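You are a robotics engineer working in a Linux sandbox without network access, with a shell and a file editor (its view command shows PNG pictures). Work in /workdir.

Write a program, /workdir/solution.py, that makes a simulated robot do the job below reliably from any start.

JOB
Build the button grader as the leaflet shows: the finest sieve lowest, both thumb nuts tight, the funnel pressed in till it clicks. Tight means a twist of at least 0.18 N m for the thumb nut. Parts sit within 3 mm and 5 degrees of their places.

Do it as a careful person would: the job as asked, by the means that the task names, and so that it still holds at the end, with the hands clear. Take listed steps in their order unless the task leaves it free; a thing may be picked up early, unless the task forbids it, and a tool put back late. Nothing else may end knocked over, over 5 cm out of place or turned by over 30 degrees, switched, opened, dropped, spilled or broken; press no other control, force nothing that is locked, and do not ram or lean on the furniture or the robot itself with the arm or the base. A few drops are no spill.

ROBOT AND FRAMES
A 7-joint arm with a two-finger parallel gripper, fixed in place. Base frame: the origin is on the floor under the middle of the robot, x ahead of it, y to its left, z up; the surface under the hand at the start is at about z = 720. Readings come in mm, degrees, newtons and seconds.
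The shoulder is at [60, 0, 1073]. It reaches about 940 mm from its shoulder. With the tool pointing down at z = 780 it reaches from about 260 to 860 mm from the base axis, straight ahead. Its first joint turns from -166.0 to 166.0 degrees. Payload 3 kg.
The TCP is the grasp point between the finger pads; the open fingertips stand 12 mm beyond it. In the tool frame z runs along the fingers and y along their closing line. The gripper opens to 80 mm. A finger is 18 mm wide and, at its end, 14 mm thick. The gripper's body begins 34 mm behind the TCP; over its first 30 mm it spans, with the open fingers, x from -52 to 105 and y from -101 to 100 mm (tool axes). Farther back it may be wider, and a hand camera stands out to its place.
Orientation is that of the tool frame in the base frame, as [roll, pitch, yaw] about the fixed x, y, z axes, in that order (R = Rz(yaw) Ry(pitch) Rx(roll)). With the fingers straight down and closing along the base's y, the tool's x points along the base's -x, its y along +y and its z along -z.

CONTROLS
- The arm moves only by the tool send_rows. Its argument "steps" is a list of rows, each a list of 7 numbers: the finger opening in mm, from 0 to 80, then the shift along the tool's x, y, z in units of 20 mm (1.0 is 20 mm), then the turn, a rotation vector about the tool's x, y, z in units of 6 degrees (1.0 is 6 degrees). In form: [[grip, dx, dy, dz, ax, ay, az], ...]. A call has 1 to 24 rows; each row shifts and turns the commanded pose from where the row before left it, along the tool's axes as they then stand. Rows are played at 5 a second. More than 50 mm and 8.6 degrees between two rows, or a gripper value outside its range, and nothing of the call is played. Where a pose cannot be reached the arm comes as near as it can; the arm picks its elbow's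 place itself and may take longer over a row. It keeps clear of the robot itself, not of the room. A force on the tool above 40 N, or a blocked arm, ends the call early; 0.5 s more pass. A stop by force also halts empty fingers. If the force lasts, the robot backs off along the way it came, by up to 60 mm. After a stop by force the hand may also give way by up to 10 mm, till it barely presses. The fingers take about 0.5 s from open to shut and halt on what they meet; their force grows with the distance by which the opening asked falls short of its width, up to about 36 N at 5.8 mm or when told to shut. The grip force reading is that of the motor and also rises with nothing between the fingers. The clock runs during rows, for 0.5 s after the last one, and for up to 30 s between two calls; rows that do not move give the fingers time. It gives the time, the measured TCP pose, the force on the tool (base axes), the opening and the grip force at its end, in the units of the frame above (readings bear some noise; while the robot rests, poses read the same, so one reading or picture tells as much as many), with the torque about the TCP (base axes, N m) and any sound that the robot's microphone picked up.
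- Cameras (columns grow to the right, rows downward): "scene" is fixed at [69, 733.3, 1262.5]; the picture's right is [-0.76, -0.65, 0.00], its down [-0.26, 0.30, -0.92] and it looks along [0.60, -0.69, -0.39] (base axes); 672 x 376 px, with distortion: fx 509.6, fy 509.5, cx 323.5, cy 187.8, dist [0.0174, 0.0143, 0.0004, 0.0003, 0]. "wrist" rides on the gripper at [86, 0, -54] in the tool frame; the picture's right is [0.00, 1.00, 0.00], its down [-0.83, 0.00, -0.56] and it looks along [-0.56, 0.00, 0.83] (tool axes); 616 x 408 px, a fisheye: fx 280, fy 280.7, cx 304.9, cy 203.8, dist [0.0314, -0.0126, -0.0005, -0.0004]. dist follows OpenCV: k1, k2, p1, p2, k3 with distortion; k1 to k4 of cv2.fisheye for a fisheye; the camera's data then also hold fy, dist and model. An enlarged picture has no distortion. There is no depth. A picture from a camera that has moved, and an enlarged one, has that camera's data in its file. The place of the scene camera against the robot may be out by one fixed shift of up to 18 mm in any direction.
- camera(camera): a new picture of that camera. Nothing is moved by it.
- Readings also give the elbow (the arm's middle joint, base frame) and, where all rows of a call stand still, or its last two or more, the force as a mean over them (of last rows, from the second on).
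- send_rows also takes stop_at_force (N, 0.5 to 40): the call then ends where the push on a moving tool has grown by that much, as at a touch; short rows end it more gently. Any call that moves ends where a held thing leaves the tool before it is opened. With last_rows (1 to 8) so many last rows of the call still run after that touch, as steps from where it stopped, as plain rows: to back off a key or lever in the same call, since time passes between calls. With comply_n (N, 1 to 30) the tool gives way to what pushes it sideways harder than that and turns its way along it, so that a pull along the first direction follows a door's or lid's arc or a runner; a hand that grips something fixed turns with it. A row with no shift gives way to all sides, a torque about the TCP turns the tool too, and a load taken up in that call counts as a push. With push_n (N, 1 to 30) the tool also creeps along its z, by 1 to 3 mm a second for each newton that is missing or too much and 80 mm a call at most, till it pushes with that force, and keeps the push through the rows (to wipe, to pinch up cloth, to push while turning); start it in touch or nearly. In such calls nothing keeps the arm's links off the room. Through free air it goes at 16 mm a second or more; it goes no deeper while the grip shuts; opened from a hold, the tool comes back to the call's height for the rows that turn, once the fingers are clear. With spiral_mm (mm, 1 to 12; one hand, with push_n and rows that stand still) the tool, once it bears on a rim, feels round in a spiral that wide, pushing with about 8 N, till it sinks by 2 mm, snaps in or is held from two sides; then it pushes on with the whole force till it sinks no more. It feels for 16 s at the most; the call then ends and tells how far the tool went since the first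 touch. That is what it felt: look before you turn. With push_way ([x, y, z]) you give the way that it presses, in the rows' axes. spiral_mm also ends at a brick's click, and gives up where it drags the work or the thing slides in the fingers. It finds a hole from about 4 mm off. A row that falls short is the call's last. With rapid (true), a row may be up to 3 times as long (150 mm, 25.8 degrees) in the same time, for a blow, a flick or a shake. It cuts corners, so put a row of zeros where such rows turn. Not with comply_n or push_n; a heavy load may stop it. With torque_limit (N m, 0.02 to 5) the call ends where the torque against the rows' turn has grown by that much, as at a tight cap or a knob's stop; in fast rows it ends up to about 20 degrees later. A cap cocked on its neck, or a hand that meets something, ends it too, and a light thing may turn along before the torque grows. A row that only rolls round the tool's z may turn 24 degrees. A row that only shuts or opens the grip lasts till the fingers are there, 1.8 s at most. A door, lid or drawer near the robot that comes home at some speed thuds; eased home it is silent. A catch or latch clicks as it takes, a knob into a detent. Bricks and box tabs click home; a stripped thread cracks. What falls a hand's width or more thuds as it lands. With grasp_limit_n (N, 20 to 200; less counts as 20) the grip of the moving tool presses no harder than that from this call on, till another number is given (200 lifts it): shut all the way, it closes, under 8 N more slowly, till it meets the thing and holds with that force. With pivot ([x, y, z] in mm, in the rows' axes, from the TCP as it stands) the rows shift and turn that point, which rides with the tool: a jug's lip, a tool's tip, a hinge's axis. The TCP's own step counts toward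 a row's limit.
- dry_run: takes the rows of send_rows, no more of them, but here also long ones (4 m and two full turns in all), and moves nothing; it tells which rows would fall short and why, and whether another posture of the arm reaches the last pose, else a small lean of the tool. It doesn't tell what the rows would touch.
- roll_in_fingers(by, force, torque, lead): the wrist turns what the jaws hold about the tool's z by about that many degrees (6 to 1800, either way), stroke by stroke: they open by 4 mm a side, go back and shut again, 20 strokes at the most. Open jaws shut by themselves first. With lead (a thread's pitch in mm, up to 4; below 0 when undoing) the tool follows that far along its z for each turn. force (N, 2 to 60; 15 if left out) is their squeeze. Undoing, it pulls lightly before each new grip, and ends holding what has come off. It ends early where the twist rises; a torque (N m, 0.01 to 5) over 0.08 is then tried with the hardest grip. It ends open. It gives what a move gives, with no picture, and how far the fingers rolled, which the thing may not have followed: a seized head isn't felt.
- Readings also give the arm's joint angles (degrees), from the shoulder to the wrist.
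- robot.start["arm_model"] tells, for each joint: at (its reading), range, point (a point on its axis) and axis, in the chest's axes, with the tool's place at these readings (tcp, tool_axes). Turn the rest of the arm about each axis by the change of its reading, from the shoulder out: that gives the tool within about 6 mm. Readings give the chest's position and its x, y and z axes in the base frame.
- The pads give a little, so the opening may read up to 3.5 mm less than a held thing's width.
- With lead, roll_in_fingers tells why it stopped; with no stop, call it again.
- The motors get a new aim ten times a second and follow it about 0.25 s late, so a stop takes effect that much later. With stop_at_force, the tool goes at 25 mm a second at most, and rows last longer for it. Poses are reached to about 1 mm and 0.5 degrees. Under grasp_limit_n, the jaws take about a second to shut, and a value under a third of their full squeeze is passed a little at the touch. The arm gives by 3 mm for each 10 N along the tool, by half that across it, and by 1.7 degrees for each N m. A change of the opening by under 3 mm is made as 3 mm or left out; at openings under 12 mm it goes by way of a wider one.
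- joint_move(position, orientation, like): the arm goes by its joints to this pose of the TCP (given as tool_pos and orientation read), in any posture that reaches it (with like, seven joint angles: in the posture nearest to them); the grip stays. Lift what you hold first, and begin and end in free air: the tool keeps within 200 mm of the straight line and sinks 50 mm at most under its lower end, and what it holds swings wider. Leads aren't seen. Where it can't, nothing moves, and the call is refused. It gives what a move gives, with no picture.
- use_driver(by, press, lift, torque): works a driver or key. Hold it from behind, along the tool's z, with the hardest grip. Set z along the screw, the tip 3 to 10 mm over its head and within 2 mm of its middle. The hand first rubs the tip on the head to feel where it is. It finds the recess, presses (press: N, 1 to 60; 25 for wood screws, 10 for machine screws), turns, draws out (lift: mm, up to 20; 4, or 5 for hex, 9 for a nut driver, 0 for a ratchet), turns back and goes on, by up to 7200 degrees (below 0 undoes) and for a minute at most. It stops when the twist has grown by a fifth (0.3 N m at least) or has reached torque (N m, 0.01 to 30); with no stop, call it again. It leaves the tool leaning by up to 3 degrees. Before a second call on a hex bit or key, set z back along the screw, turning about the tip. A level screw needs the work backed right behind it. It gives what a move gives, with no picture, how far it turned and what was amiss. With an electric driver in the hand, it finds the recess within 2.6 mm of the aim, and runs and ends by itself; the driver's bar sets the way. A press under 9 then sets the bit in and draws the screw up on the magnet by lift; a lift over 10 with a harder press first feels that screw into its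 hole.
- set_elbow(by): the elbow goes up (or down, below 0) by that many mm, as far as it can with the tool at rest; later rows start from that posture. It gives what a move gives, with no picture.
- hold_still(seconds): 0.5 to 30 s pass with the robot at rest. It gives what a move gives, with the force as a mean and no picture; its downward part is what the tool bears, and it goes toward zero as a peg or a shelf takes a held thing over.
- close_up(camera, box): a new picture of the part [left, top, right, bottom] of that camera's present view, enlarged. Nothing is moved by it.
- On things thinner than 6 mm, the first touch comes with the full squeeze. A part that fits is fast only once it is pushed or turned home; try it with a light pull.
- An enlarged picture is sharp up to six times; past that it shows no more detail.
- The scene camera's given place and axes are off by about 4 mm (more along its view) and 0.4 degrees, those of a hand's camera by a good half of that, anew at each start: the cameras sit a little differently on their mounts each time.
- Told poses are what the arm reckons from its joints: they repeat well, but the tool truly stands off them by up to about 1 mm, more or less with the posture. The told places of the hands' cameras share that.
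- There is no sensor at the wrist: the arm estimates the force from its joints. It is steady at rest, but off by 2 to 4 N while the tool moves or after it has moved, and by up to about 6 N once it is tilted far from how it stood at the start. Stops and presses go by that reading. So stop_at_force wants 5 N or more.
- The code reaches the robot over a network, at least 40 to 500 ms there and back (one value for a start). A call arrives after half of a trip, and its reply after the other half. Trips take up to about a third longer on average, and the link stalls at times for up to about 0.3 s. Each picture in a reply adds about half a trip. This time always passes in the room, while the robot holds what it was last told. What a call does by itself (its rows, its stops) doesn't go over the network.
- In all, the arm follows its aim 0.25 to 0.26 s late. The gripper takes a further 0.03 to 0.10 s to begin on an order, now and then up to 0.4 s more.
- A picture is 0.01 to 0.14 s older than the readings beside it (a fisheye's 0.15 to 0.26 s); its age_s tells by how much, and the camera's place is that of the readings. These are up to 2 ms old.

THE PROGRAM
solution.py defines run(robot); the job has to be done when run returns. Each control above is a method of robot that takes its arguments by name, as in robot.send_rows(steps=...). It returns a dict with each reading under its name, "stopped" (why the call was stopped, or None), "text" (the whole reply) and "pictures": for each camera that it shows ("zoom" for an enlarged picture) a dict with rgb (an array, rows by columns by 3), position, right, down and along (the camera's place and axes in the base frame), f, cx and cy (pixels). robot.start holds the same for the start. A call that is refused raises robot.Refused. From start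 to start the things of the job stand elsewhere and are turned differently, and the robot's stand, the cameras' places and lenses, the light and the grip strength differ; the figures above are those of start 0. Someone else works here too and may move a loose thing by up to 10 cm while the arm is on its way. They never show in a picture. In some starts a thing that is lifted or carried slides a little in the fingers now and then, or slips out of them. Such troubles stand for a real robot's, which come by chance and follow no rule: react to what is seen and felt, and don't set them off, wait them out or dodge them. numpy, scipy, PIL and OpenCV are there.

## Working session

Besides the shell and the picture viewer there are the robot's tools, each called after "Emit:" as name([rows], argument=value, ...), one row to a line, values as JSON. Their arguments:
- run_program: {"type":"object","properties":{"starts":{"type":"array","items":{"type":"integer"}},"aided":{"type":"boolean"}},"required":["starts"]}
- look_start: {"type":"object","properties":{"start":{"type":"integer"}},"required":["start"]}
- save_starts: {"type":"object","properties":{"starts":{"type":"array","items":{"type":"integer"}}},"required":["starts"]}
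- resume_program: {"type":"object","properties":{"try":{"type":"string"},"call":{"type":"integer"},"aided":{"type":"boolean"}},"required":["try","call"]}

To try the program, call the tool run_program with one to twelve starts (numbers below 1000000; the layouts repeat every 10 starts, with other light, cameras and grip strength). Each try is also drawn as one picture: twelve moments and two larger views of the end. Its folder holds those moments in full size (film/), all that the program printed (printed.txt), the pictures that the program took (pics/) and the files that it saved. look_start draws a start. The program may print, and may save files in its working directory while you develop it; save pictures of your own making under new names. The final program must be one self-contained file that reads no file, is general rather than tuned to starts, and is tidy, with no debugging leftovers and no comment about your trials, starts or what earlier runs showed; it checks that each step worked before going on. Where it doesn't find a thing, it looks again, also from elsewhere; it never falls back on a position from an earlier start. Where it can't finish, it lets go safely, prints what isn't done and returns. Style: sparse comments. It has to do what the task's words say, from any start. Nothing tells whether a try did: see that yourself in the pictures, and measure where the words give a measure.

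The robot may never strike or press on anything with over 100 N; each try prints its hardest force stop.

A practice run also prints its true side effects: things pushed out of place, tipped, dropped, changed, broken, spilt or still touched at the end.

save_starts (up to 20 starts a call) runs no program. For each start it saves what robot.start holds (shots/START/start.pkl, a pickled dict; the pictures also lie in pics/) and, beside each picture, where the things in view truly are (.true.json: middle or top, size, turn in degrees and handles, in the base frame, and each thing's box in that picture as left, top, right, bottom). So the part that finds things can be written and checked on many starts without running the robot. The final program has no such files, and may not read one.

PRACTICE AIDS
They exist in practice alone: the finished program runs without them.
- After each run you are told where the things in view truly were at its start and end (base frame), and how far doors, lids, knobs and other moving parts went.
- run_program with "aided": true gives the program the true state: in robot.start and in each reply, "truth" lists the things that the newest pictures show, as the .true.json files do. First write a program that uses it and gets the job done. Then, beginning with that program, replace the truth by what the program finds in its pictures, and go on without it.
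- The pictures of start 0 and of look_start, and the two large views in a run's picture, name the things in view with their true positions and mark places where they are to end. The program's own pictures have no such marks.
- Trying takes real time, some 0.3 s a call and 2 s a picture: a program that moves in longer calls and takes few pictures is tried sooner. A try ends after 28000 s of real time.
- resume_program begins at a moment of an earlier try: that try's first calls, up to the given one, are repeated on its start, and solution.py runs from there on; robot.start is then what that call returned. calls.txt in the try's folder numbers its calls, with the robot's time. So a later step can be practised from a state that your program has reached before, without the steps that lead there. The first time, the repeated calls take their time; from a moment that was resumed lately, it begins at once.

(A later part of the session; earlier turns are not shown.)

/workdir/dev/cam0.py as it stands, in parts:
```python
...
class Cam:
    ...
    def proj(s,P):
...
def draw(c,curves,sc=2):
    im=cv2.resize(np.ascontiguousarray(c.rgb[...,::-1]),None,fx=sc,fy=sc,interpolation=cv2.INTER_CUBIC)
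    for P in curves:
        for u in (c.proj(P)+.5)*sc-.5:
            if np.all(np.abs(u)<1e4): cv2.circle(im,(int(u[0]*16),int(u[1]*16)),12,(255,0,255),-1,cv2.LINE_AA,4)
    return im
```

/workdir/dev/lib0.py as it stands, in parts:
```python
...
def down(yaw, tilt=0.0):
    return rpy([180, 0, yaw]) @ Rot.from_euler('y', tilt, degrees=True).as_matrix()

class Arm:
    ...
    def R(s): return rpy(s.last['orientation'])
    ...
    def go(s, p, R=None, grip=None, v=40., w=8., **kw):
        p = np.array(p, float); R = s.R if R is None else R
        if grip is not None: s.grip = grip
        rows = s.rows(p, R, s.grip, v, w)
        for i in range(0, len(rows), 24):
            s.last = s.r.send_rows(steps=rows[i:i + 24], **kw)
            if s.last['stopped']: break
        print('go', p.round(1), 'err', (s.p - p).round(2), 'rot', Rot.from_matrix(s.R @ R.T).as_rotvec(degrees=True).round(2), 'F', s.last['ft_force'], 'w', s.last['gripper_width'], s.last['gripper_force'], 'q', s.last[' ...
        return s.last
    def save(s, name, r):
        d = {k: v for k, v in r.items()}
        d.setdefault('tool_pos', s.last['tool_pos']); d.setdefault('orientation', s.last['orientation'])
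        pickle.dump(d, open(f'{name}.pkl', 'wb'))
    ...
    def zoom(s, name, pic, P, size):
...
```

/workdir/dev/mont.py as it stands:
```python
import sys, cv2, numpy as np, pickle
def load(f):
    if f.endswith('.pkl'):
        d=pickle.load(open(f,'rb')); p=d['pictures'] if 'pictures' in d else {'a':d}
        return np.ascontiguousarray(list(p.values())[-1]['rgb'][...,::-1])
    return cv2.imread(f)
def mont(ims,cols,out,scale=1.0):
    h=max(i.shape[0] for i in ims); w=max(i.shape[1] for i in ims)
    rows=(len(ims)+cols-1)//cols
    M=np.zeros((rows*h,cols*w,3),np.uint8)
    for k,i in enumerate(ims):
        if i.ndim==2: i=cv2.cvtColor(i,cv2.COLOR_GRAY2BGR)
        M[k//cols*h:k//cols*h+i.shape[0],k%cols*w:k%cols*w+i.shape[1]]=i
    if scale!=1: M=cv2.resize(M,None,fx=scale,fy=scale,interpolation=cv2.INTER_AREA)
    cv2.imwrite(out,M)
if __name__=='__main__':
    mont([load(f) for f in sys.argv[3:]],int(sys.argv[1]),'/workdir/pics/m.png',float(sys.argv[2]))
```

View /workdir/pics/m.png

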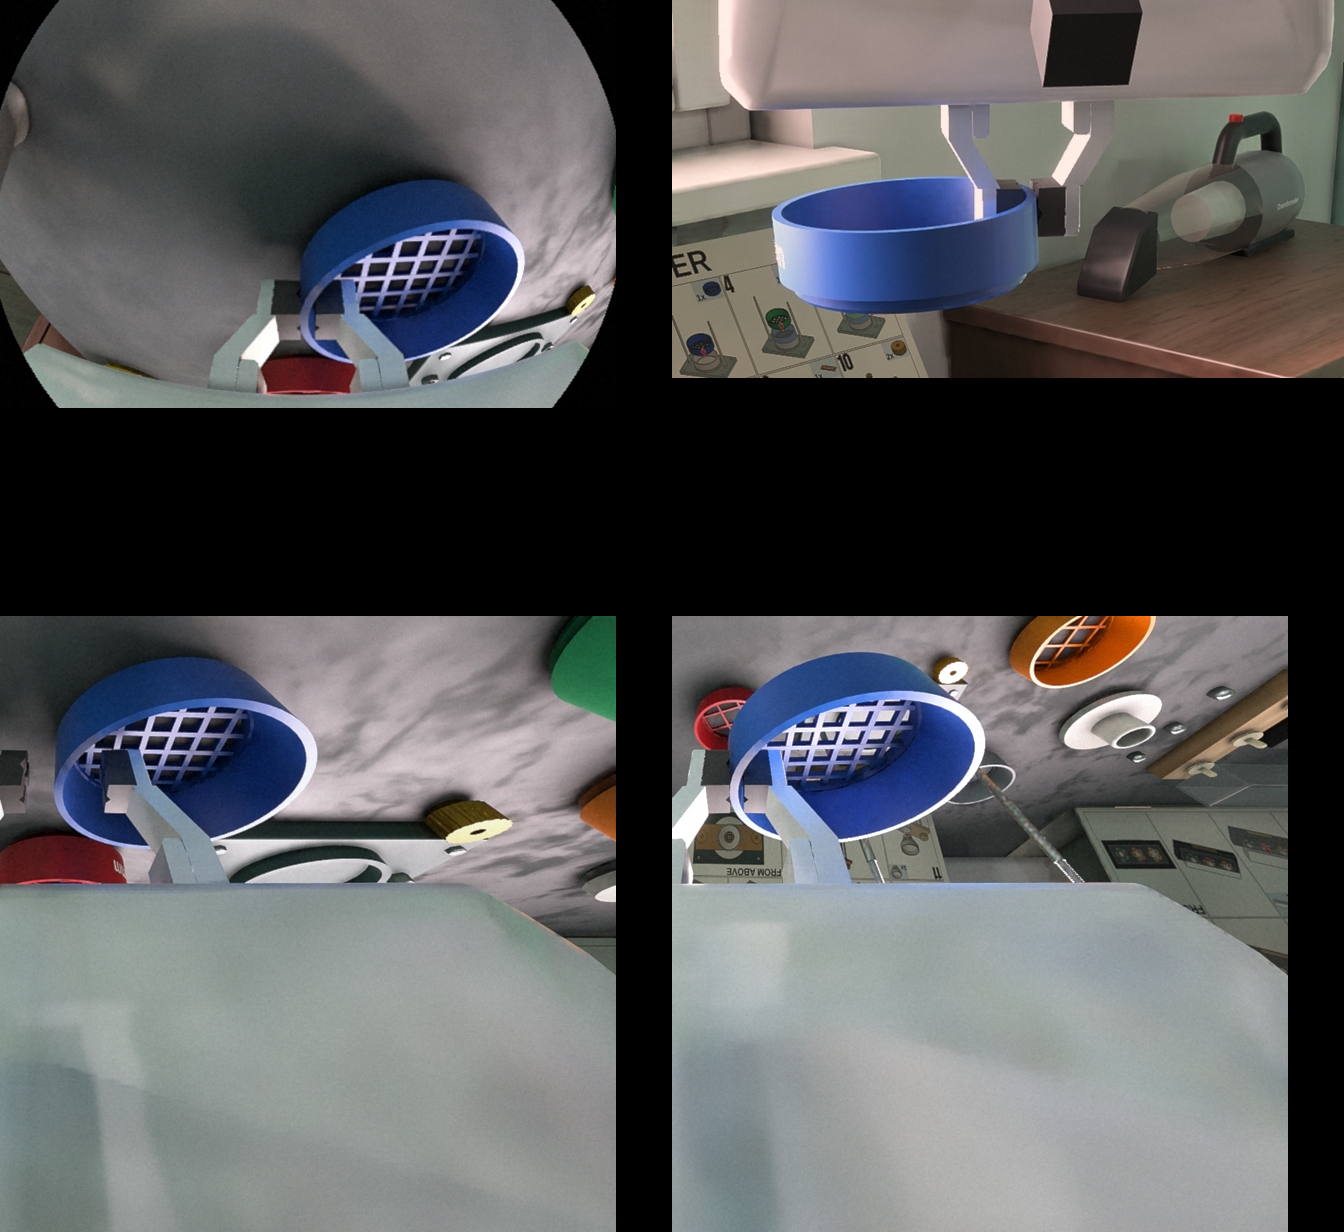

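```bash
cd /workdir && cat > dev/fit0.py <<'EOF'
from cam0 import *
from scipy.spatial.transform import Rotation as Rot
import copy
def rpy(o): return Rot.from_euler('xyz', o, degrees=True).as_matrix()
CAM=np.array([[0,1,0],[-0.8263,0,-0.5632],[-0.5632,0,0.8263]])
def corr(c,h):
    d=copy.copy(c); d.o=c.o+c.M.T@h[:3]; d.M=Rot.from_rotvec(h[3:6],degrees=True).as_matrix()@c.M; return d
def find(c,P,T,w):
    if not hasattr(c,'g'): c.g=cv2.GaussianBlur(c.rgb.astype(np.float32),(0,0),0.7)
    u=c.proj(P); t=c.proj(P+T*0.05)-u; t/=np.linalg.norm(t,axis=1,keepdims=True)+1e-9; n=np.stack([t[:,1],-t[:,0]],1)
    s=np.arange(-w-1,w+1.01,0.5)
    pr=0
    for k in (-1.5,0,1.5):
        q=(u[:,None]+n[:,None]*s[None,:,None]+t[:,None]*k).astype(np.float32)
        pr=pr+cv2.remap(c.g,q[...,0],q[...,1],cv2.INTER_CUBIC,borderMode=cv2.BORDER_REPLICATE)/3
    g=np.linalg.norm(pr[:,2:]-pr[:,:-2],axis=2); s=s[1:-1]
    i=np.argmax(g[:,1:-1],1)+1; r=np.arange(len(P))
    a,b,d=g[r,i-1],g[r,i],g[r,i+1]
    ok=(b>=a)&(b>=d)&(b>5)&(u>3).all(1)&(u[:,0]<c.rgb.shape[1]-3)&(u[:,1]<c.rgb.shape[0]-3)
    off=s[i]+0.25*(a-d)/np.minimum(a-2*b+d,-1e-6)
    return u+n*off[:,None],n,ok
def ring(c,r,n=72,a0=0,a1=360):
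    a=np.radians(np.linspace(a0,a1,n,endpoint=False)); e=np.stack([np.cos(a),np.sin(a),0*a],1)
    return np.array(c)+r*e,np.stack([-e[:,1],e[:,0],e[:,2]],1)
def line(a,b,n=20):
    a,b=np.array(a,float),np.array(b,float); s=np.linspace(0,1,n)[:,None]
    return a+(b-a)*s,np.tile((b-a)/np.linalg.norm(b-a),(n,1))
def cat(cs): return np.concatenate([c[0] for c in cs]),np.concatenate([c[1] for c in cs])
def solve(views,model,x,ws,prior=None,he=lambda x,k:x[:6]):
    for w in ws:
        ob=[]
        for k,v in enumerate(views):
            find(v,np.zeros((1,3))+v.o+v.M[2],np.ones((1,3)),1)
            c=corr(v,he(x,k)); P,T=model(x,c); ob.append(find(c,P,T,w))
        def res(x):
            o=[]
            for k,(v,(u,n,ok)) in enumerate(zip(views,ob)):
                c=corr(v,he(x,k)); P,T=model(x,c); o.append((((c.proj(P)-u)*n).sum(1))[ok])
            if prior is not None: o.append(prior(x))
            return np.concatenate(o)
        r=least_squares(res,x,loss='cauchy',f_scale=max(0.4,w/4),max_nfev=15); x=r.x
        print(w,'n',len(r.fun),'med',np.median(abs(r.fun)).round(3))
    return x,r
EOF
cat > dev/ba.py <<'EOF'
from fit0 import *
from mont import mont
D='/workdir/runs/004_start0/'
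V=[Cam(D+f'b{k}.pkl') for k in range(12)]
names='hx hy hz rx ry rz X Y yaw zr Ro Ri half ztip rtip rrod'.split()
x=np.array([0,0,0,0,0,0,695,108,90,737,45,41,67,904,3,4.])
def model(x,c):
    X,Y,yaw,zr,Ro,Ri,half,zt,rt,rr=x[6:16]
    e=np.array([np.cos(np.radians(yaw)),np.sin(np.radians(yaw)),0]); C=np.array([X,Y,0])
    cs=[ring([X,Y,zr],Ro),ring([X,Y,zr],Ri)]
    for s in (-1,1):
        B=C+e*half*s
        d=B-c.o; n=np.array([-d[1],d[0],0])/np.hypot(*d[:2])
        for t in (-1,1): cs.append(line(B+n*rr*t+[0,0,750],B+n*rr*t+[0,0,870],20))
    return cat(cs)
# coarse: hand-picked points gave the first guess; solve with the ring and the rods
x[:6]=[0,0,0,0,0,0]
x,r=solve(V,model,x,[6,5,4,3,2,2],prior=lambda x:np.r_[x[:3]/3,x[3:6]/.3,x[13]-904,x[14]-3])
print(dict(zip(names,x.round(2).tolist())))
np.save('/workdir/dev/x0.npy',x)
ims=[]
for k in (0,3,7,9):
    c=corr(V[k],x[:6]); ims.append(draw(c,[model(x,c)[0]],1))
mont(ims,2,'/workdir/pics/m.png')
EOF
cd dev && python3 ba.py
```

```text
6 n 2627 med 0.334
5 n 2501 med 0.171
4 n 2665 med 0.164
3 n 2657 med 0.161
2 n 2649 med 0.158
2 n 2652 med 0.158
{'hx': -1.49, 'hy': -0.7, 'hz': -2.55, 'rx': 0.08, 'ry': -0.2, 'rz': 0.12, 'X': 695.36, 'Y': 107.8, 'yaw': 90.12, 'zr': 736.64, 'Ro': 47.03, 'Ri': 42.07, 'half': 68.05, 'ztip': 904.0, 'rtip': 3.0, 'rrod': 3.32}
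```

View /workdir/pics/m.png

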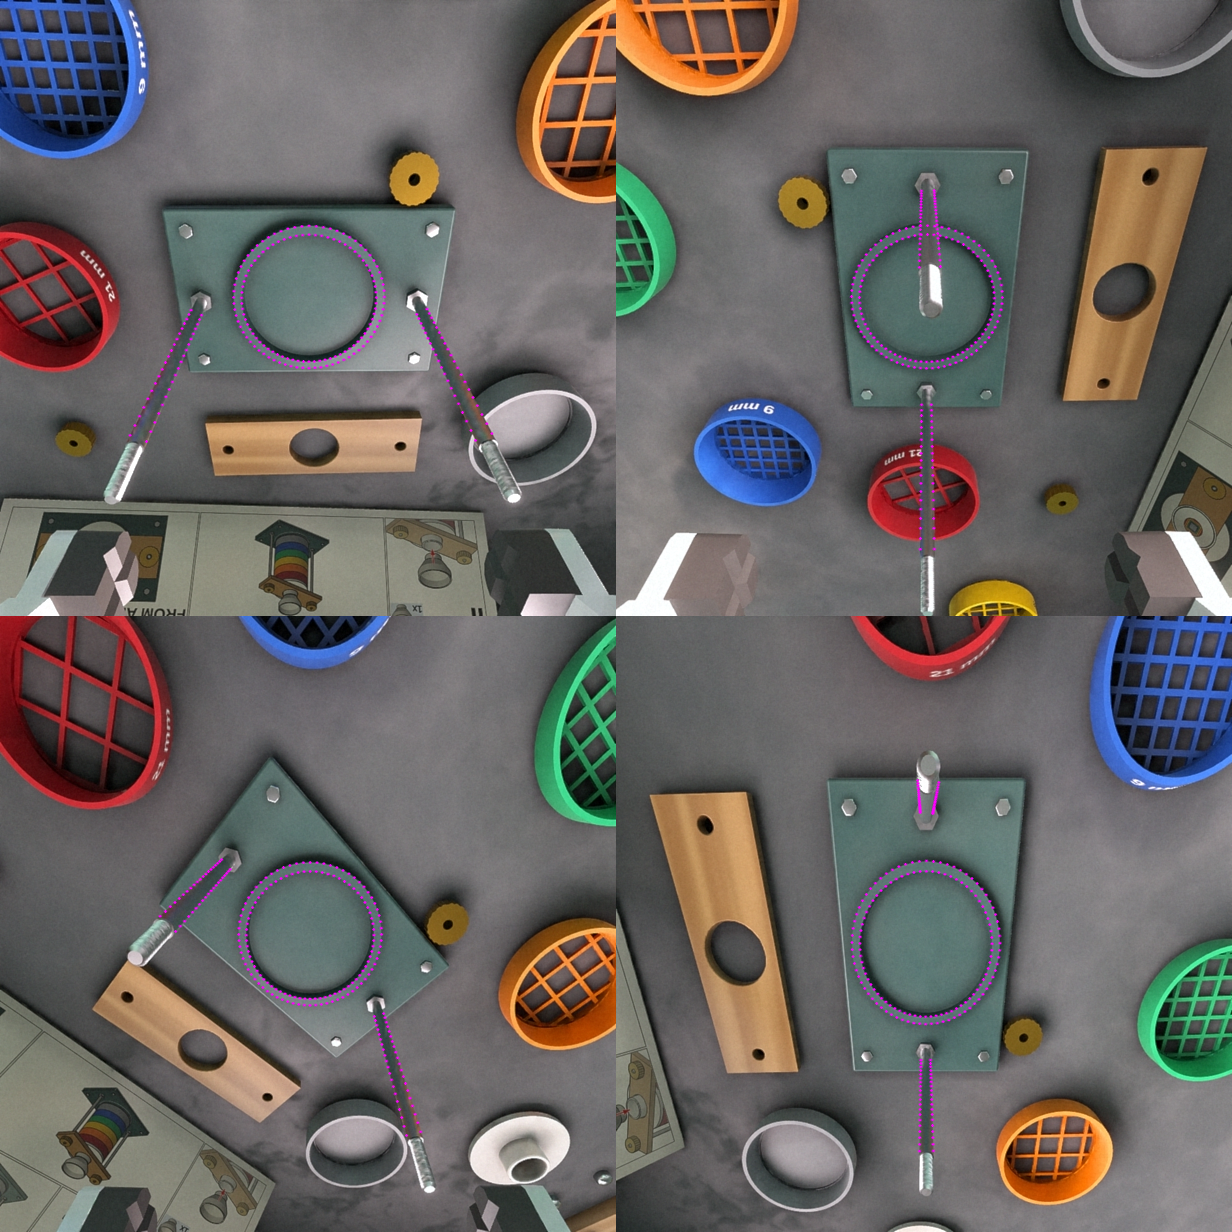

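```bash
cd /workdir/dev && cat > ba2.py <<'EOF'
from fit0 import *
from mont import mont
D='/workdir/runs/004_start0/'
V=[Cam(D+f'b{k}.pkl') for k in range(12)]
h=np.load('x0.npy')[:6]
def go(names,x0,model,views,ws=(5,4,3,2,2),prior=None):
    x,r=solve(views,model,np.array(x0,float),ws,he=lambda x,k:h,prior=prior)
    print(dict(zip(names.split(),x.round(2).tolist()))); return x
import io,contextlib,builtins
op=print
def rect(X,Y,yaw,z,a,b,m=3):
    e=np.array([np.cos(np.radians(yaw)),np.sin(np.radians(yaw)),0]); f=np.array([-e[1],e[0],0]); C=np.array([X,Y,z])
    return [line(C+s*b*f-(a-m)*e,C+s*b*f+(a-m)*e,30) for s in (-1,1)]+[line(C+s*a*e-(b-m)*f,C+s*a*e+(b-m)*f,15) for s in (-1,1)]
for c in [(693,-58),(566,-15),(799,272),(589,264)]:
    go('X Y z Ro Ri',[*c,748,45,41.5],lambda x,c:cat([ring(x[:3],x[3]),ring(x[:3],x[4])]),V,(3,2,2))
def bar(x,c):
    X,Y,yaw,z,a,b,hs,rh,rc=x; e=np.array([np.cos(np.radians(yaw)),np.sin(np.radians(yaw)),0]); C=np.array([X,Y,z])
    return cat(rect(X,Y,yaw,z,a,b)+[ring(C,rc,40),ring(C+hs*e,rh,16),ring(C-hs*e,rh,16)])
go('X Y yaw z a b hs rh rc',[820,114,91,730,82,27,68,4.5,20],bar,V,(3,2,2))
go('X Y z Ro Ri',[625,168,734,13,3.3],lambda x,c:cat([ring(x[:3],x[3]),ring(x[:3],x[4],20)]),V,(3,2,2))
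go('X Y yaw z a b',[695.3,107.8,90,730,84,54],lambda x,c:cat(rect(*x)),V,(4,3,2,2))
W=[corr(v,h) for v in V]
print(tri([(W[0],np.array([111,499.])),(W[7],np.array([429,572.]))]))
print(tri([(W[0],np.array([514,496.])),(W[7],np.array([136,341.])),(W[3],np.array([316,308.]))]))
print(tri([(W[0],np.array([186,231.])),(W[9],np.array([233,191.]))]))
D='/workdir/runs/003_start0/'
F=[Cam(D+f'fun{k}.pkl') for k in range(2)]
x=go('X Y z Ro Ri',[486,-185,763,29,26.5],lambda x,c:cat([ring(x[:3],x[3]),ring(x[:3],x[4])]),F,(6,4,3,2))
fx=x
L=[Cam(D+'lid.pkl')]
lx=go('X Y z rc ri',[700,393,730,18,15.5],lambda x,c:cat([ring(x[:3],45),ring([x[0],x[1],754],x[3]),ring([x[0],x[1],754],x[4])]),L,(8,6,4,3,2))
X,Y=fx[:2]
ims=[draw(corr(F[1],h),[ring([X,Y,z],r)[0] for z,r in [(763,29),(749,29),(732,15),(720,15)]],1),draw(corr(F[0],h),[ring([X,Y,z],r)[0] for z,r in [(763,29),(732,12.5),(720,12.5)]],1)]
X,Y=lx[:2]
ims.append(draw(corr(L[0],h),[ring([X,Y,z],r)[0] for z,r in [(lx[2],45),(725,45),(lx[2],lx[3]),(754,lx[3]),(754,lx[4])]],1))
ims.append(draw(corr(Cam(D+'blue.pkl'),h),[ring([566,-15,z],r)[0] for z,r in [(748,45),(725,45)]],1))
mont(ims,2,'/workdir/pics/m.png')
EOF
python3 ba2.py | grep -v ' med '
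```

```text
{'X': 693.85, 'Y': -60.22, 'z': 746.91, 'Ro': 45.06, 'Ri': 41.78}
{'X': 567.24, 'Y': -17.55, 'z': 746.83, 'Ro': 45.06, 'Ri': 41.85}
{'X': 799.3, 'Y': 270.78, 'z': 746.39, 'Ro': 45.1, 'Ri': 41.87}
{'X': 588.22, 'Y': 263.27, 'z': 746.81, 'Ro': 43.36, 'Ri': 43.17}
{'X': 820.75, 'Y': 112.02, 'yaw': 91.43, 'z': 728.46, 'a': 82.16, 'b': 27.15, 'hs': 68.01, 'rh': 4.31, 'rc': 19.56}
{'X': 624.94, 'Y': 165.54, 'z': 732.53, 'Ro': 13.36, 'Ri': 3.0}
{'X': 695.46, 'Y': 108.21, 'yaw': 90.22, 'z': 729.22, 'a': 84.14, 'b': 54.42}
(array([640.41,  79.59, 974.26]), [array([15.71, 94.93]), array([  38.12, -111.38])])
(array([687.75, 125.02, 906.  ]), [array([-148.9 ,   -6.83]), array([225.2 , 159.79]), array([-27.28, 157.55])])
(array([742.25,  -1.71, 494.73]), [array([21.96, 24.94]), array([ 26.39, -27.86])])
{'X': 485.53, 'Y': -185.84, 'z': 763.12, 'Ro': 27.81, 'Ri': 27.7}
{'X': 701.04, 'Y': 390.89, 'z': 731.87, 'rc': 15.39, 'ri': 15.39}
```

View /workdir/pics/m.png

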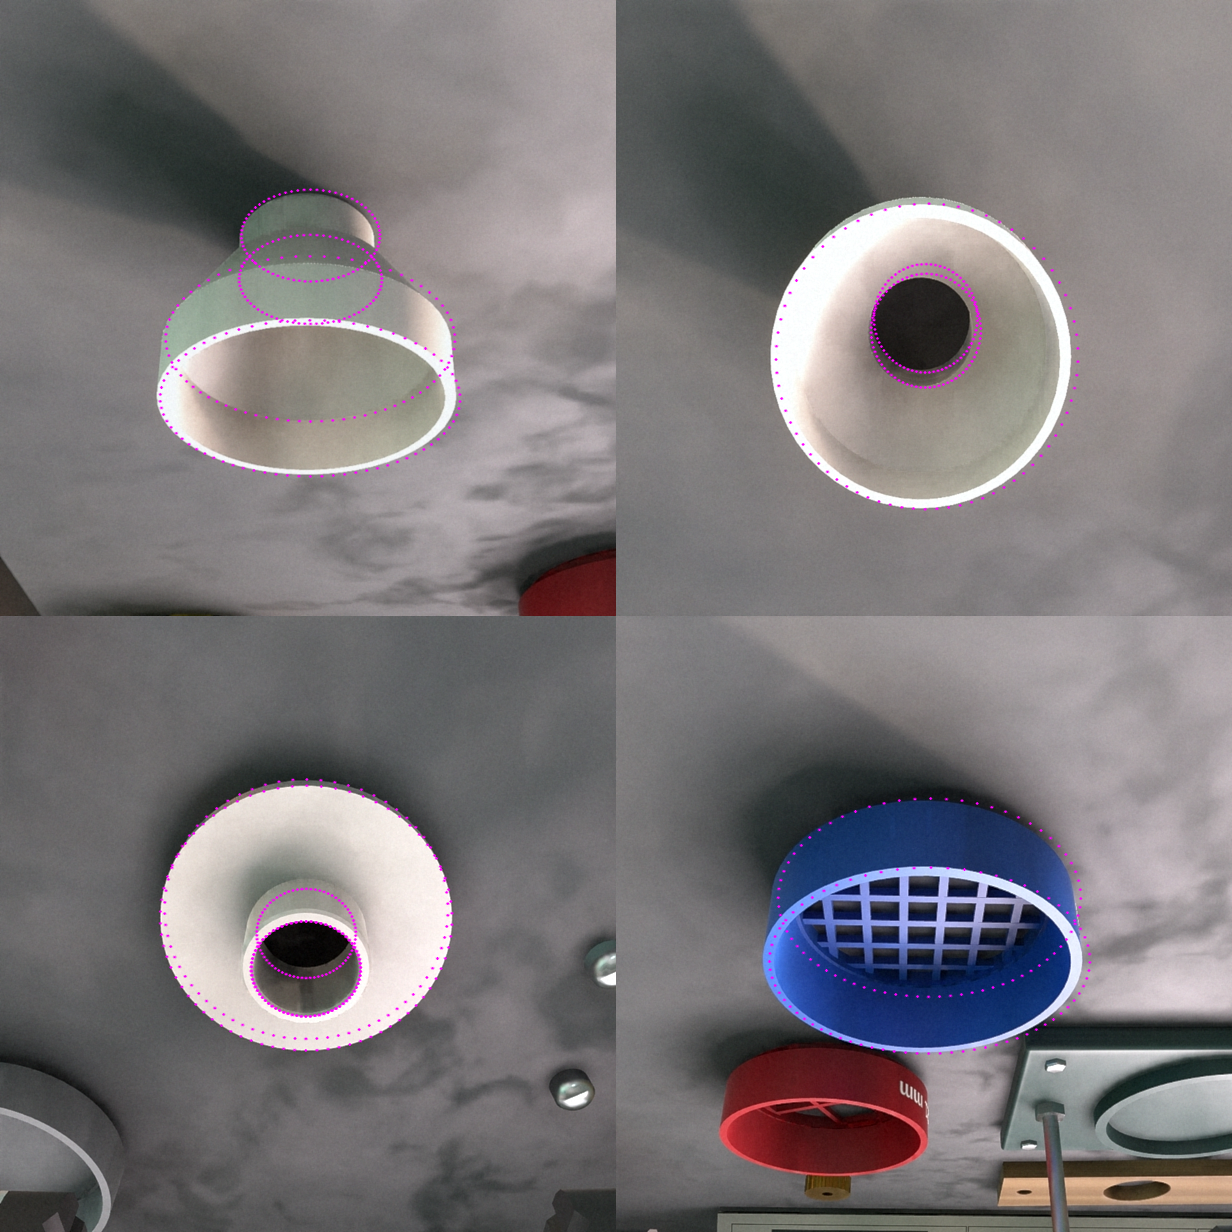

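```bash
cd /workdir && cat >> dev/lib0.py <<'EOF'

def scene_zoom(a, name, P, size):
    pic = a.r.start['pictures']['scene']
    M = np.array([pic['right'], pic['down'], pic['along']])
    c = M @ (np.array(P) - pic['position'])
    u = c[:2] / c[2] * pic['f'] + [pic['cx'], pic['cy']]
    h = size / c[2] * pic['f'] / 2
    box = [u[0] - h * 1.7, u[1] - h, u[0] + h * 1.7, u[1] + h]
    a.save(name, a.r.close_up(camera='scene', box=[int(np.clip(b, 0, m)) for b, m in zip(box, [672, 376, 672, 376])]))
EOF
cat dev/lib0.py > solution.py && cat >> solution.py <<'EOF'

def run(robot):
    a = Arm(robot)
    P = np.array([500, 250, 930.])
    az = np.degrees(np.arctan2(250 - 733, 500 - 69))
    a.go([500, 200, 1050], down(180))
    for k, yaw in enumerate([az + 180, az + 270, az + 360]):
        a.go(P, down(yaw), grip=[80, 30, 10][k])
        scene_zoom(a, f's{k}', a.p + [0, 0, 110], 300)
    a.go(P, down(200), grip=40)
    def show(tag, r): print(tag, r['tool_pos'], r['orientation'], r['ft_force'], r['clock'])
    show('at', a.last)
    for i in range(3):
        show('zero', robot.send_rows(steps=[[40, 0, 0, 0, 0, 0, 0]]))
    for d in [0.2] * 6 + [-0.2] * 6 + [0.5, 0.5, -0.5, -0.5, 2, -2]:
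        show(f'dx {d}', robot.send_rows(steps=[[40, d / 20, 0, 0, 0, 0, 0]]))
    show('hold', robot.hold_still(seconds=1))
    for d in [5, 5, 5, -15]:
        show(f'dz {d}', robot.send_rows(steps=[[40, 0, 0, d / 20, 0, 0, 0]]))
        show('hold', robot.hold_still(seconds=1))
    print(robot.dry_run(steps=[[40, -25, 0, 0, 0, 0, 0]]))
    r = robot.joint_move(position=[600, 0, 1000], orientation=[180, 0, 180], like=[0, 0, 0, 120, 0, 50, 0])
    print(r['text'])
    r = robot.send_rows(steps=[[40, 0, 0, 0, 0, 0, 0]]); print(r['text'])
    r = robot.set_elbow(by=-50); print(r['text'])
EOF
```

```text
(no output)
```

Emit:
run_program(starts=[0])

```text
start 0: the program ran to its end; ended at 57 s after 42 calls; force stops 0; side effects: none; picture: runs/005_start0/film.png
truly, at the start (base frame, mm): catch pan middle [799.0, 272.0, 734.0], turned -90.0 degrees; blue sieve middle [566.0, -15.0, 734.0], turned 178.0 degrees; green sieve middle [498.0, 150.0, 734.0], turned -178.0 degrees; yellow sieve middle [765.0, -236.0, 734.0], turned 99.0 degrees; orange sieve middle [589.0, 264.0, 734.0], turned -88.0 degrees; red sieve middle [693.0, -58.0, 734.0], turned -159.0 degrees; sieve lid middle [700.0, 393.0, 737.0], turned 105.0 degrees; clamp bar middle [820.0, 114.0, 725.0], turned -89.0 degrees; thumb nut middle [811.0, -72.0, 727.0], turned -84.0 degrees; thumb nut middle [625.0, 168.0, 727.0], turned 87.0 degrees; funnel middle [486.0, -185.0, 741.0], turned 29.0 degrees
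truly, at the end (base frame, mm): catch pan middle [799.0, 272.0, 734.0], turned -90.0 degrees; blue sieve middle [566.0, -15.0, 734.0], turned 178.0 degrees; green sieve middle [498.0, 150.0, 734.0], turned -178.0 degrees; yellow sieve middle [765.0, -236.0, 734.0], turned 99.0 degrees; orange sieve middle [589.0, 264.0, 734.0], turned -88.0 degrees; red sieve middle [693.0, -58.0, 734.0], turned -159.0 degrees; sieve lid middle [700.0, 393.0, 737.0], turned 105.0 degrees; clamp bar middle [820.0, 114.0, 725.0], turned -89.0 degrees; thumb nut middle [811.0, -72.0, 727.0], turned -84.0 degrees; thumb nut middle [625.0, 168.0, 727.0], turned 87.0 degrees; funnel middle [486.0, -185.0, 741.0], turned 29.0 degrees; leaflet middle [986.0, 50.0, 853.0], turned -93.0 degrees
2, -160.0] [0.4, 0.5, -1.2] 33.5
dx -0.5 [500.0, 250.4, 930.8] [179.7, -0.2, -160.0] [0.4, 0.0, -0.8] 34.5
dx -0.5 [500.0, 250.4, 930.9] [179.6, -0.2, -160.0] [0.4, 0.0, -0.9] 35.5
dx 2 [498.5, 249.2, 930.6] [179.6, -0.2, -160.0] [-0.1, 1.1, 0.6] 36.6
dx -2 [500.0, 250.4, 930.9] [179.7, -0.2, -160.0] [0.8, 0.8, -0.3] 37.6
hold [500.0, 250.4, 930.9] [179.6, -0.2, -160.0] [0.9, 0.9, -0.3] 39.4
dz 5 [500.3, 250.5, 925.7] [179.7, -0.2, -160.0] [0.5, -0.2, 0.1] 40.4
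hold [500.2, 250.5, 925.7] [179.7, -0.2, -160.0] [0.4, -0.3, 0.0] 42.2
dz 5 [500.1, 250.5, 920.3] [179.7, -0.2, -160.0] [1.3, 0.9, 0.2] 43.3
hold [500.3, 250.5, 920.6] [179.7, -0.2, -160.0] [1.4, 0.9, 0.2] 45.1
dz 5 [500.5, 250.4, 915.6] [179.6, -0.2, -160.0] [-0.2, -0.4, 0.1] 46.1
hold [500.5, 250.4, 915.7] [179.7, -0.2, -160.0] [-0.2, -0.4, 0.2] 47.9
dz -15 [500.1, 250.2, 930.0] [179.6, -0.2, -160.0] [-0.4, 0.5, -0.9] 48.9
hold [500.3, 250.3, 930.1] [179.6, -0.2, -160.0] [-0.4, 0.5, -0.7] 50.7
{'stopped': None, 'text': 'would fall short: row 1 (row 1: the arm is stretched; short by 200.0 mm and 0.0 degrees; no clear posture reaches the last pose from here)', 'would fall short': 'row 1 (row 1: the arm is stretched; short by 200.0 mm and 0.0 degrees; no clear posture reaches the last pose from here)', 'pictures': {}}
clock: 52.9
tool_pos: [599.9, -0.3, 999.9]
orientation: [-179.9, 0.0, 180.0]
ft_force: [0.6, 0.5, -0.8]
wrist_torque: [0.01, 0.26, -0.09]
gripper_width: 40.3
gripper_force: 0.1
joint angles: [-9.0, 3.4, 9.1, 125.4, -0.8, 51.2, 0.6]
elbow: [160.8, -3.0, 1384.0]
chest position: [-0.2, -0.0, 1073.1]
chest axes: [[1.0, -0.0002, 0.0], [0.0002, 1.0, 0.0], [0.0, 0.0, 1.0]]
clock: 53.9
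tool_pos: [599.9, 0.0, 999.8]
orientation: [-179.8, 0.0, -179.9]
ft_force: [0.6, 0.5, -0.7]
mean force: [0.57, 0.49, -0.71]
wrist_torque: [0.02, 0.26, -0.1]
gripper_width: 40.3
gripper_force: 0.0
joint angles: [-9.0, 3.4, 9.1, 125.4, -0.9, 51.1, 0.6]
elbow: [160.8, -3.0, 1384.0]
joints allow a turn about the tool's z of: [110.0, -210.0]
chest position: [-0.2, 0.1, 1073.1]
chest axes: [[1.0, 0.0, 0.0], [0.0, 1.0, 0.0], [0.0, 0.0, 1.0]]
clock: 56.7
tool_pos: [599.8, 0.0, 999.6]
orientation: [-179.8, 0.0, -179.9]
ft_force: [-0.9, -0.1, -0.2]
wrist_torque: [0.16, 0.08, -0.01]
gripper_width: 40.3
gripper_force: 0.1
joint angles: [-80.4, 32.0, 86.6, 123.3, -37.7, 60.7, 26.3]
elbow: [170.0, -155.9, 1338.0]
chest position: [-0.2, -0.1, 1073.1]
chest axes: [[1.0, -0.0001, 0.0], [0.0001, 1.0, 0.0001], [0.0, -0.0001, 1.0]]
```

```bash
cd /workdir/runs/005_start0; cut -c1-400 printed.txt | grep -v chest | head -75; cd ../../dev; python3 - <<'EOF'
from fit0 import *
from mont import mont
ims=[]
for k in range(3):
    c=Cam(f'/workdir/runs/005_start0/s{k}.pkl'); p=np.array(c.d['tool_pos']); R=rpy(c.d['orientation'])
    im=cv2.resize(np.ascontiguousarray(c.rgb[...,::-1]),None,fx=2,fy=2,interpolation=cv2.INTER_CUBIC)
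    ax=1 if k!=1 else 0
    for s in range(-120,121,20):
        for z in range(0,-261,-20):
            q=np.zeros(3); q[ax]=s; q[2]=z; u=c.proj(p+R@q)*2
            cv2.circle(im,(int(u[0]),int(u[1])),3 if s%100==0 and z%100==0 else 1,(0,0,255) if s>0 else (255,0,0),-1)
    ims.append(im[:,250:1100])
mont(ims[:2],2,'/workdir/pics/m.png')
EOF
```

```text
go [ 500.  200. 1050.] err [ 0.3  0.6 -0.8] rot [-0.1  0.1 -0.2] F [1.0, -0.2, 0.0] w 79.9 0.2 q [5.9, -9.9, 18.0, 132.7, 3.6, 56.9, 21.9] None t 3.1
go [500. 250. 930.] err [-0.2 -1.1  0.1] rot [ 0.06 -0.22 -0.04] F [0.7, 0.3, 0.2] w 79.9 0.0 q [7.1, 5.3, 22.4, 135.7, -3.3, 39.3, 80.2] None t 5.3
go [500. 250. 930.] err [-0.2  0.4  0.7] rot [-0.01 -0.14  0.16] F [0.7, 1.2, -0.1] w 29.5 0.1 q [2.8, 5.6, 26.7, 135.4, -4.0, 39.6, -9.4] None t 8.9
go [500. 250. 930.] err [-0.1  0.7 -1.3] rot [-0.22 -0.06  0.16] F [1.5, -0.8, 0.0] w 9.4 0.1 q [-2.0, 6.1, 31.6, 135.3, -5.3, 39.6, -98.3] None t 12.6
go [500. 250. 930.] err [-0.4  0.5  0.8] rot [ 0.21  0.29 -0.2 ] F [1.2, 0.4, -0.4] w 40.3 0.0 q [5.6, 5.5, 23.9, 135.3, -2.9, 39.9, 11.9] None t 16.6
at [499.6, 250.5, 930.8] [179.7, -0.2, -160.2] [1.2, 0.4, -0.4] 16.6
zero [499.9, 250.3, 931.0] [179.6, -0.2, -160.0] [0.9, 0.0, -0.9] 17.6
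zero [499.9, 250.3, 931.0] [179.6, -0.2, -160.0] [0.8, 0.0, -1.0] 18.6
zero [499.9, 250.3, 930.9] [179.6, -0.2, -160.0] [0.8, -0.1, -0.9] 19.7
dx 0.2 [499.9, 250.3, 930.9] [179.6, -0.2, -160.0] [0.8, 0.0, -0.9] 20.7
dx 0.2 [499.9, 250.3, 931.0] [179.6, -0.2, -160.0] [0.8, -0.1, -0.9] 21.7
dx 0.2 [499.9, 250.3, 931.0] [179.6, -0.2, -160.0] [0.8, 0.0, -0.9] 22.7
dx 0.2 [499.9, 250.3, 930.9] [179.6, -0.2, -160.0] [0.7, -0.1, -0.8] 23.7
dx 0.2 [499.2, 249.6, 930.8] [179.6, -0.2, -160.0] [0.1, 1.0, -1.3] 24.7
dx 0.2 [499.2, 249.7, 930.7] [179.6, -0.2, -160.0] [0.0, 0.8, -1.3] 25.7
dx -0.2 [499.2, 249.7, 930.8] [179.6, -0.2, -160.0] [0.1, 1.0, -1.4] 26.7
dx -0.2 [499.2, 249.7, 930.8] [179.6, -0.2, -160.0] [0.0, 1.0, -1.4] 27.7
dx -0.2 [499.2, 249.7, 930.7] [179.6, -0.2, -160.0] [0.1, 1.0, -1.3] 28.6
dx -0.2 [500.0, 250.5, 930.9] [179.7, -0.2, -160.0] [0.5, 0.6, -0.8] 29.6
dx -0.2 [500.0, 250.4, 931.0] [179.6, -0.2, -160.0] [0.6, 0.6, -0.9] 30.6
dx -0.2 [500.0, 250.4, 930.9] [179.6, -0.2, -160.0] [0.5, 0.5, -0.9] 31.6
dx 0.5 [500.0, 250.4, 931.0] [179.6, -0.2, -160.0] [0.5, 0.5, -0.9] 32.5
dx 0.5 [499.4, 249.7, 930.6] [179.6, -0.2, -160.0] [0.4, 0.5, -1.2] 33.5
dx -0.5 [500.0, 250.4, 930.8] [179.7, -0.2, -160.0] [0.4, 0.0, -0.8] 34.5
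dx -0.5 [500.0, 250.4, 930.9] [179.6, -0.2, -160.0] [0.4, 0.0, -0.9] 35.5
dx 2 [498.5, 249.2, 930.6] [179.6, -0.2, -160.0] [-0.1, 1.1, 0.6] 36.6
dx -2 [500.0, 250.4, 930.9] [179.7, -0.2, -160.0] [0.8, 0.8, -0.3] 37.6
hold [500.0, 250.4, 930.9] [179.6, -0.2, -160.0] [0.9, 0.9, -0.3] 39.4
dz 5 [500.3, 250.5, 925.7] [179.7, -0.2, -160.0] [0.5, -0.2, 0.1] 40.4
hold [500.2, 250.5, 925.7] [179.7, -0.2, -160.0] [0.4, -0.3, 0.0] 42.2
dz 5 [500.1, 250.5, 920.3] [179.7, -0.2, -160.0] [1.3, 0.9, 0.2] 43.3
hold [500.3, 250.5, 920.6] [179.7, -0.2, -160.0] [1.4, 0.9, 0.2] 45.1
dz 5 [500.5, 250.4, 915.6] [179.6, -0.2, -160.0] [-0.2, -0.4, 0.1] 46.1
hold [500.5, 250.4, 915.7] [179.7, -0.2, -160.0] [-0.2, -0.4, 0.2] 47.9
dz -15 [500.1, 250.2, 930.0] [179.6, -0.2, -160.0] [-0.4, 0.5, -0.9] 48.9
hold [500.3, 250.3, 930.1] [179.6, -0.2, -160.0] [-0.4, 0.5, -0.7] 50.7
{'stopped': None, 'text': 'would fall short: row 1 (row 1: the arm is stretched; short by 200.0 mm and 0.0 degrees; no clear posture reaches the last pose from here)', 'would fall short': 'row 1 (row 1: the arm is stretched; short by 200.0 mm and 0.0 degrees; no clear posture reaches the last pose from here)', 'pictures': {}}
clock: 52.9
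tool_pos: [599.9, -0.3, 999.9]
orientation: [-179.9, 0.0, 180.0]
ft_force: [0.6, 0.5, -0.8]
wrist_torque: [0.01, 0.26, -0.09]
gripper_width: 40.3
gripper_force: 0.1
joint angles: [-9.0, 3.4, 9.1, 125.4, -0.8, 51.2, 0.6]
elbow: [160.8, -3.0, 1384.0]
clock: 53.9
tool_pos: [599.9, 0.0, 999.8]
orientation: [-179.8, 0.0, -179.9]
ft_force: [0.6, 0.5, -0.7]
mean force: [0.57, 0.49, -0.71]
wrist_torque: [0.02, 0.26, -0.1]
gripper_width: 40.3
gripper_force: 0.0
joint angles: [-9.0, 3.4, 9.1, 125.4, -0.9, 51.1, 0.6]
elbow: [160.8, -3.0, 1384.0]
joints allow a turn about the tool's z of: [110.0, -210.0]
clock: 56.7
tool_pos: [599.8, 0.0, 999.6]
orientation: [-179.8, 0.0, -179.9]
ft_force: [-0.9, -0.1, -0.2]
wrist_torque: [0.16, 0.08, -0.01]
gripper_width: 40.3
gripper_force: 0.1
joint angles: [-80.4, 32.0, 86.6, 123.3, -37.7, 60.7, 26.3]
elbow: [170.0, -155.9, 1338.0]
```

View /workdir/pics/m.png

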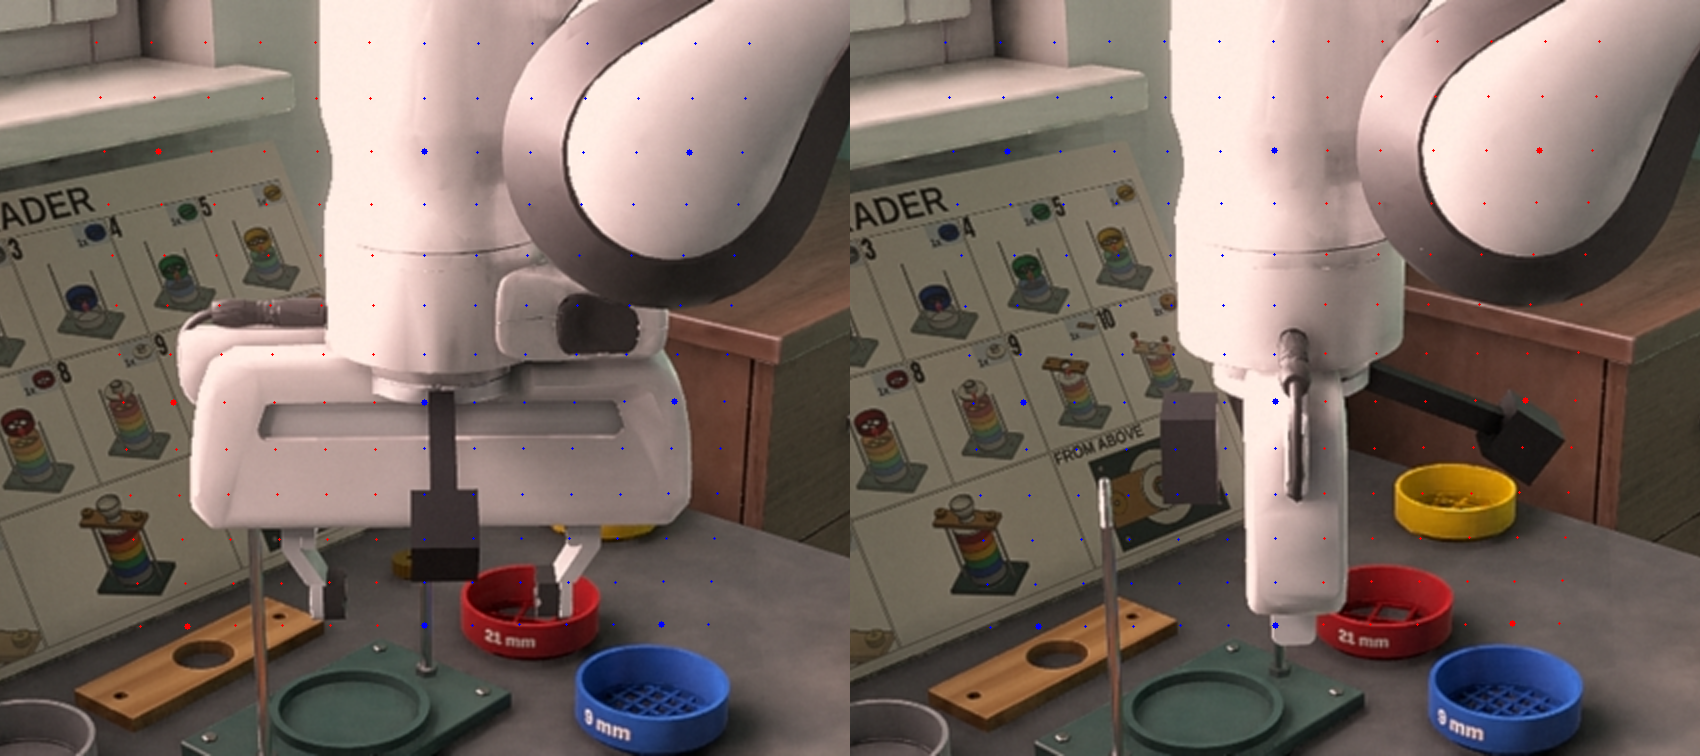

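```bash
cd /workdir && sed -i "s/'q', s.last\['joint angles'\], //" dev/lib0.py && cat dev/lib0.py > solution.py && cat >> solution.py <<'EOF'

def unit(a): return np.array([np.cos(np.radians(a)), np.sin(np.radians(a)), 0])
def tr(a, name):
    print('   TRUTH', [(t['centre'], t['tilt'], t['yaw'], t['foot_top_z']) for t in a.last['truth'] if t['name'] == name])
def look(a, tag, P, size):
    a.r.hold_still(seconds=0.5)
    pic = a.pic(tag); a.zoom(tag + 'z', pic, P, size)
    a.last = a.r.hold_still(seconds=0.5)
def run(robot):
    a = Arm(robot)
    T = {t['name']: np.array(t['centre']) + [0.8, -2.2, 0] for t in robot.start['truth']}
    B = np.array([695.36, 107.8, 0])
    a.go([550, 0, 1050], down(135))
    top = 738
    for name in ['catch pan', 'blue sieve', 'green sieve', 'yellow sieve', 'orange sieve', 'red sieve']:
        n = name.split()[0]
        c = T[name]; az = np.degrees(np.arctan2(c[1], c[0] - 60))
        if n == 'orange': az -= 20
        g = c - unit(az) * 43.4
        a.go([*g[:2], 980], down(az + 90), grip=26)
        a.go([*g[:2], 810]); look(a, n + '0', [*c[:2], 748], 80)
        a.go([*g[:2], 760], down(az + 90))
        a.go([*g[:2], 741], down(az + 90), stop_at_force=8)
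        a.go(a.p, grip=0)
        a.go([*g[:2], 800], down(az + 90)); look(a, n + '1', [*c[:2], 807], 70); tr(a, name)
        a.go([*g[:2], 980])
        g = B - unit(0) * 43.4
        a.go([*g[:2], 980], down(90))
        a.go([*g[:2], top + 45], down(90)); look(a, n + '2', [*B[:2], top + 40], 80); tr(a, name)
        a.go([*g[:2], top + 27], down(90))
        a.go([*g[:2], top + 10], down(90), stop_at_force=8)
        print(a.last['text'].split('joint angles')[0])
        look(a, n + '3', [*B[:2], top + 20], 70); tr(a, name)
        a.go(a.p, grip=20)
        a.go([*g[:2], top + 80], down(90)); look(a, n + '4', [*B[:2], top + 22], 70); tr(a, name)
        a.go([*g[:2], 980], down(90))
        top += 22
    scene_zoom(a, 's0', B + [0, 0, 820], 240)
EOF
```

```text
(no output)
```

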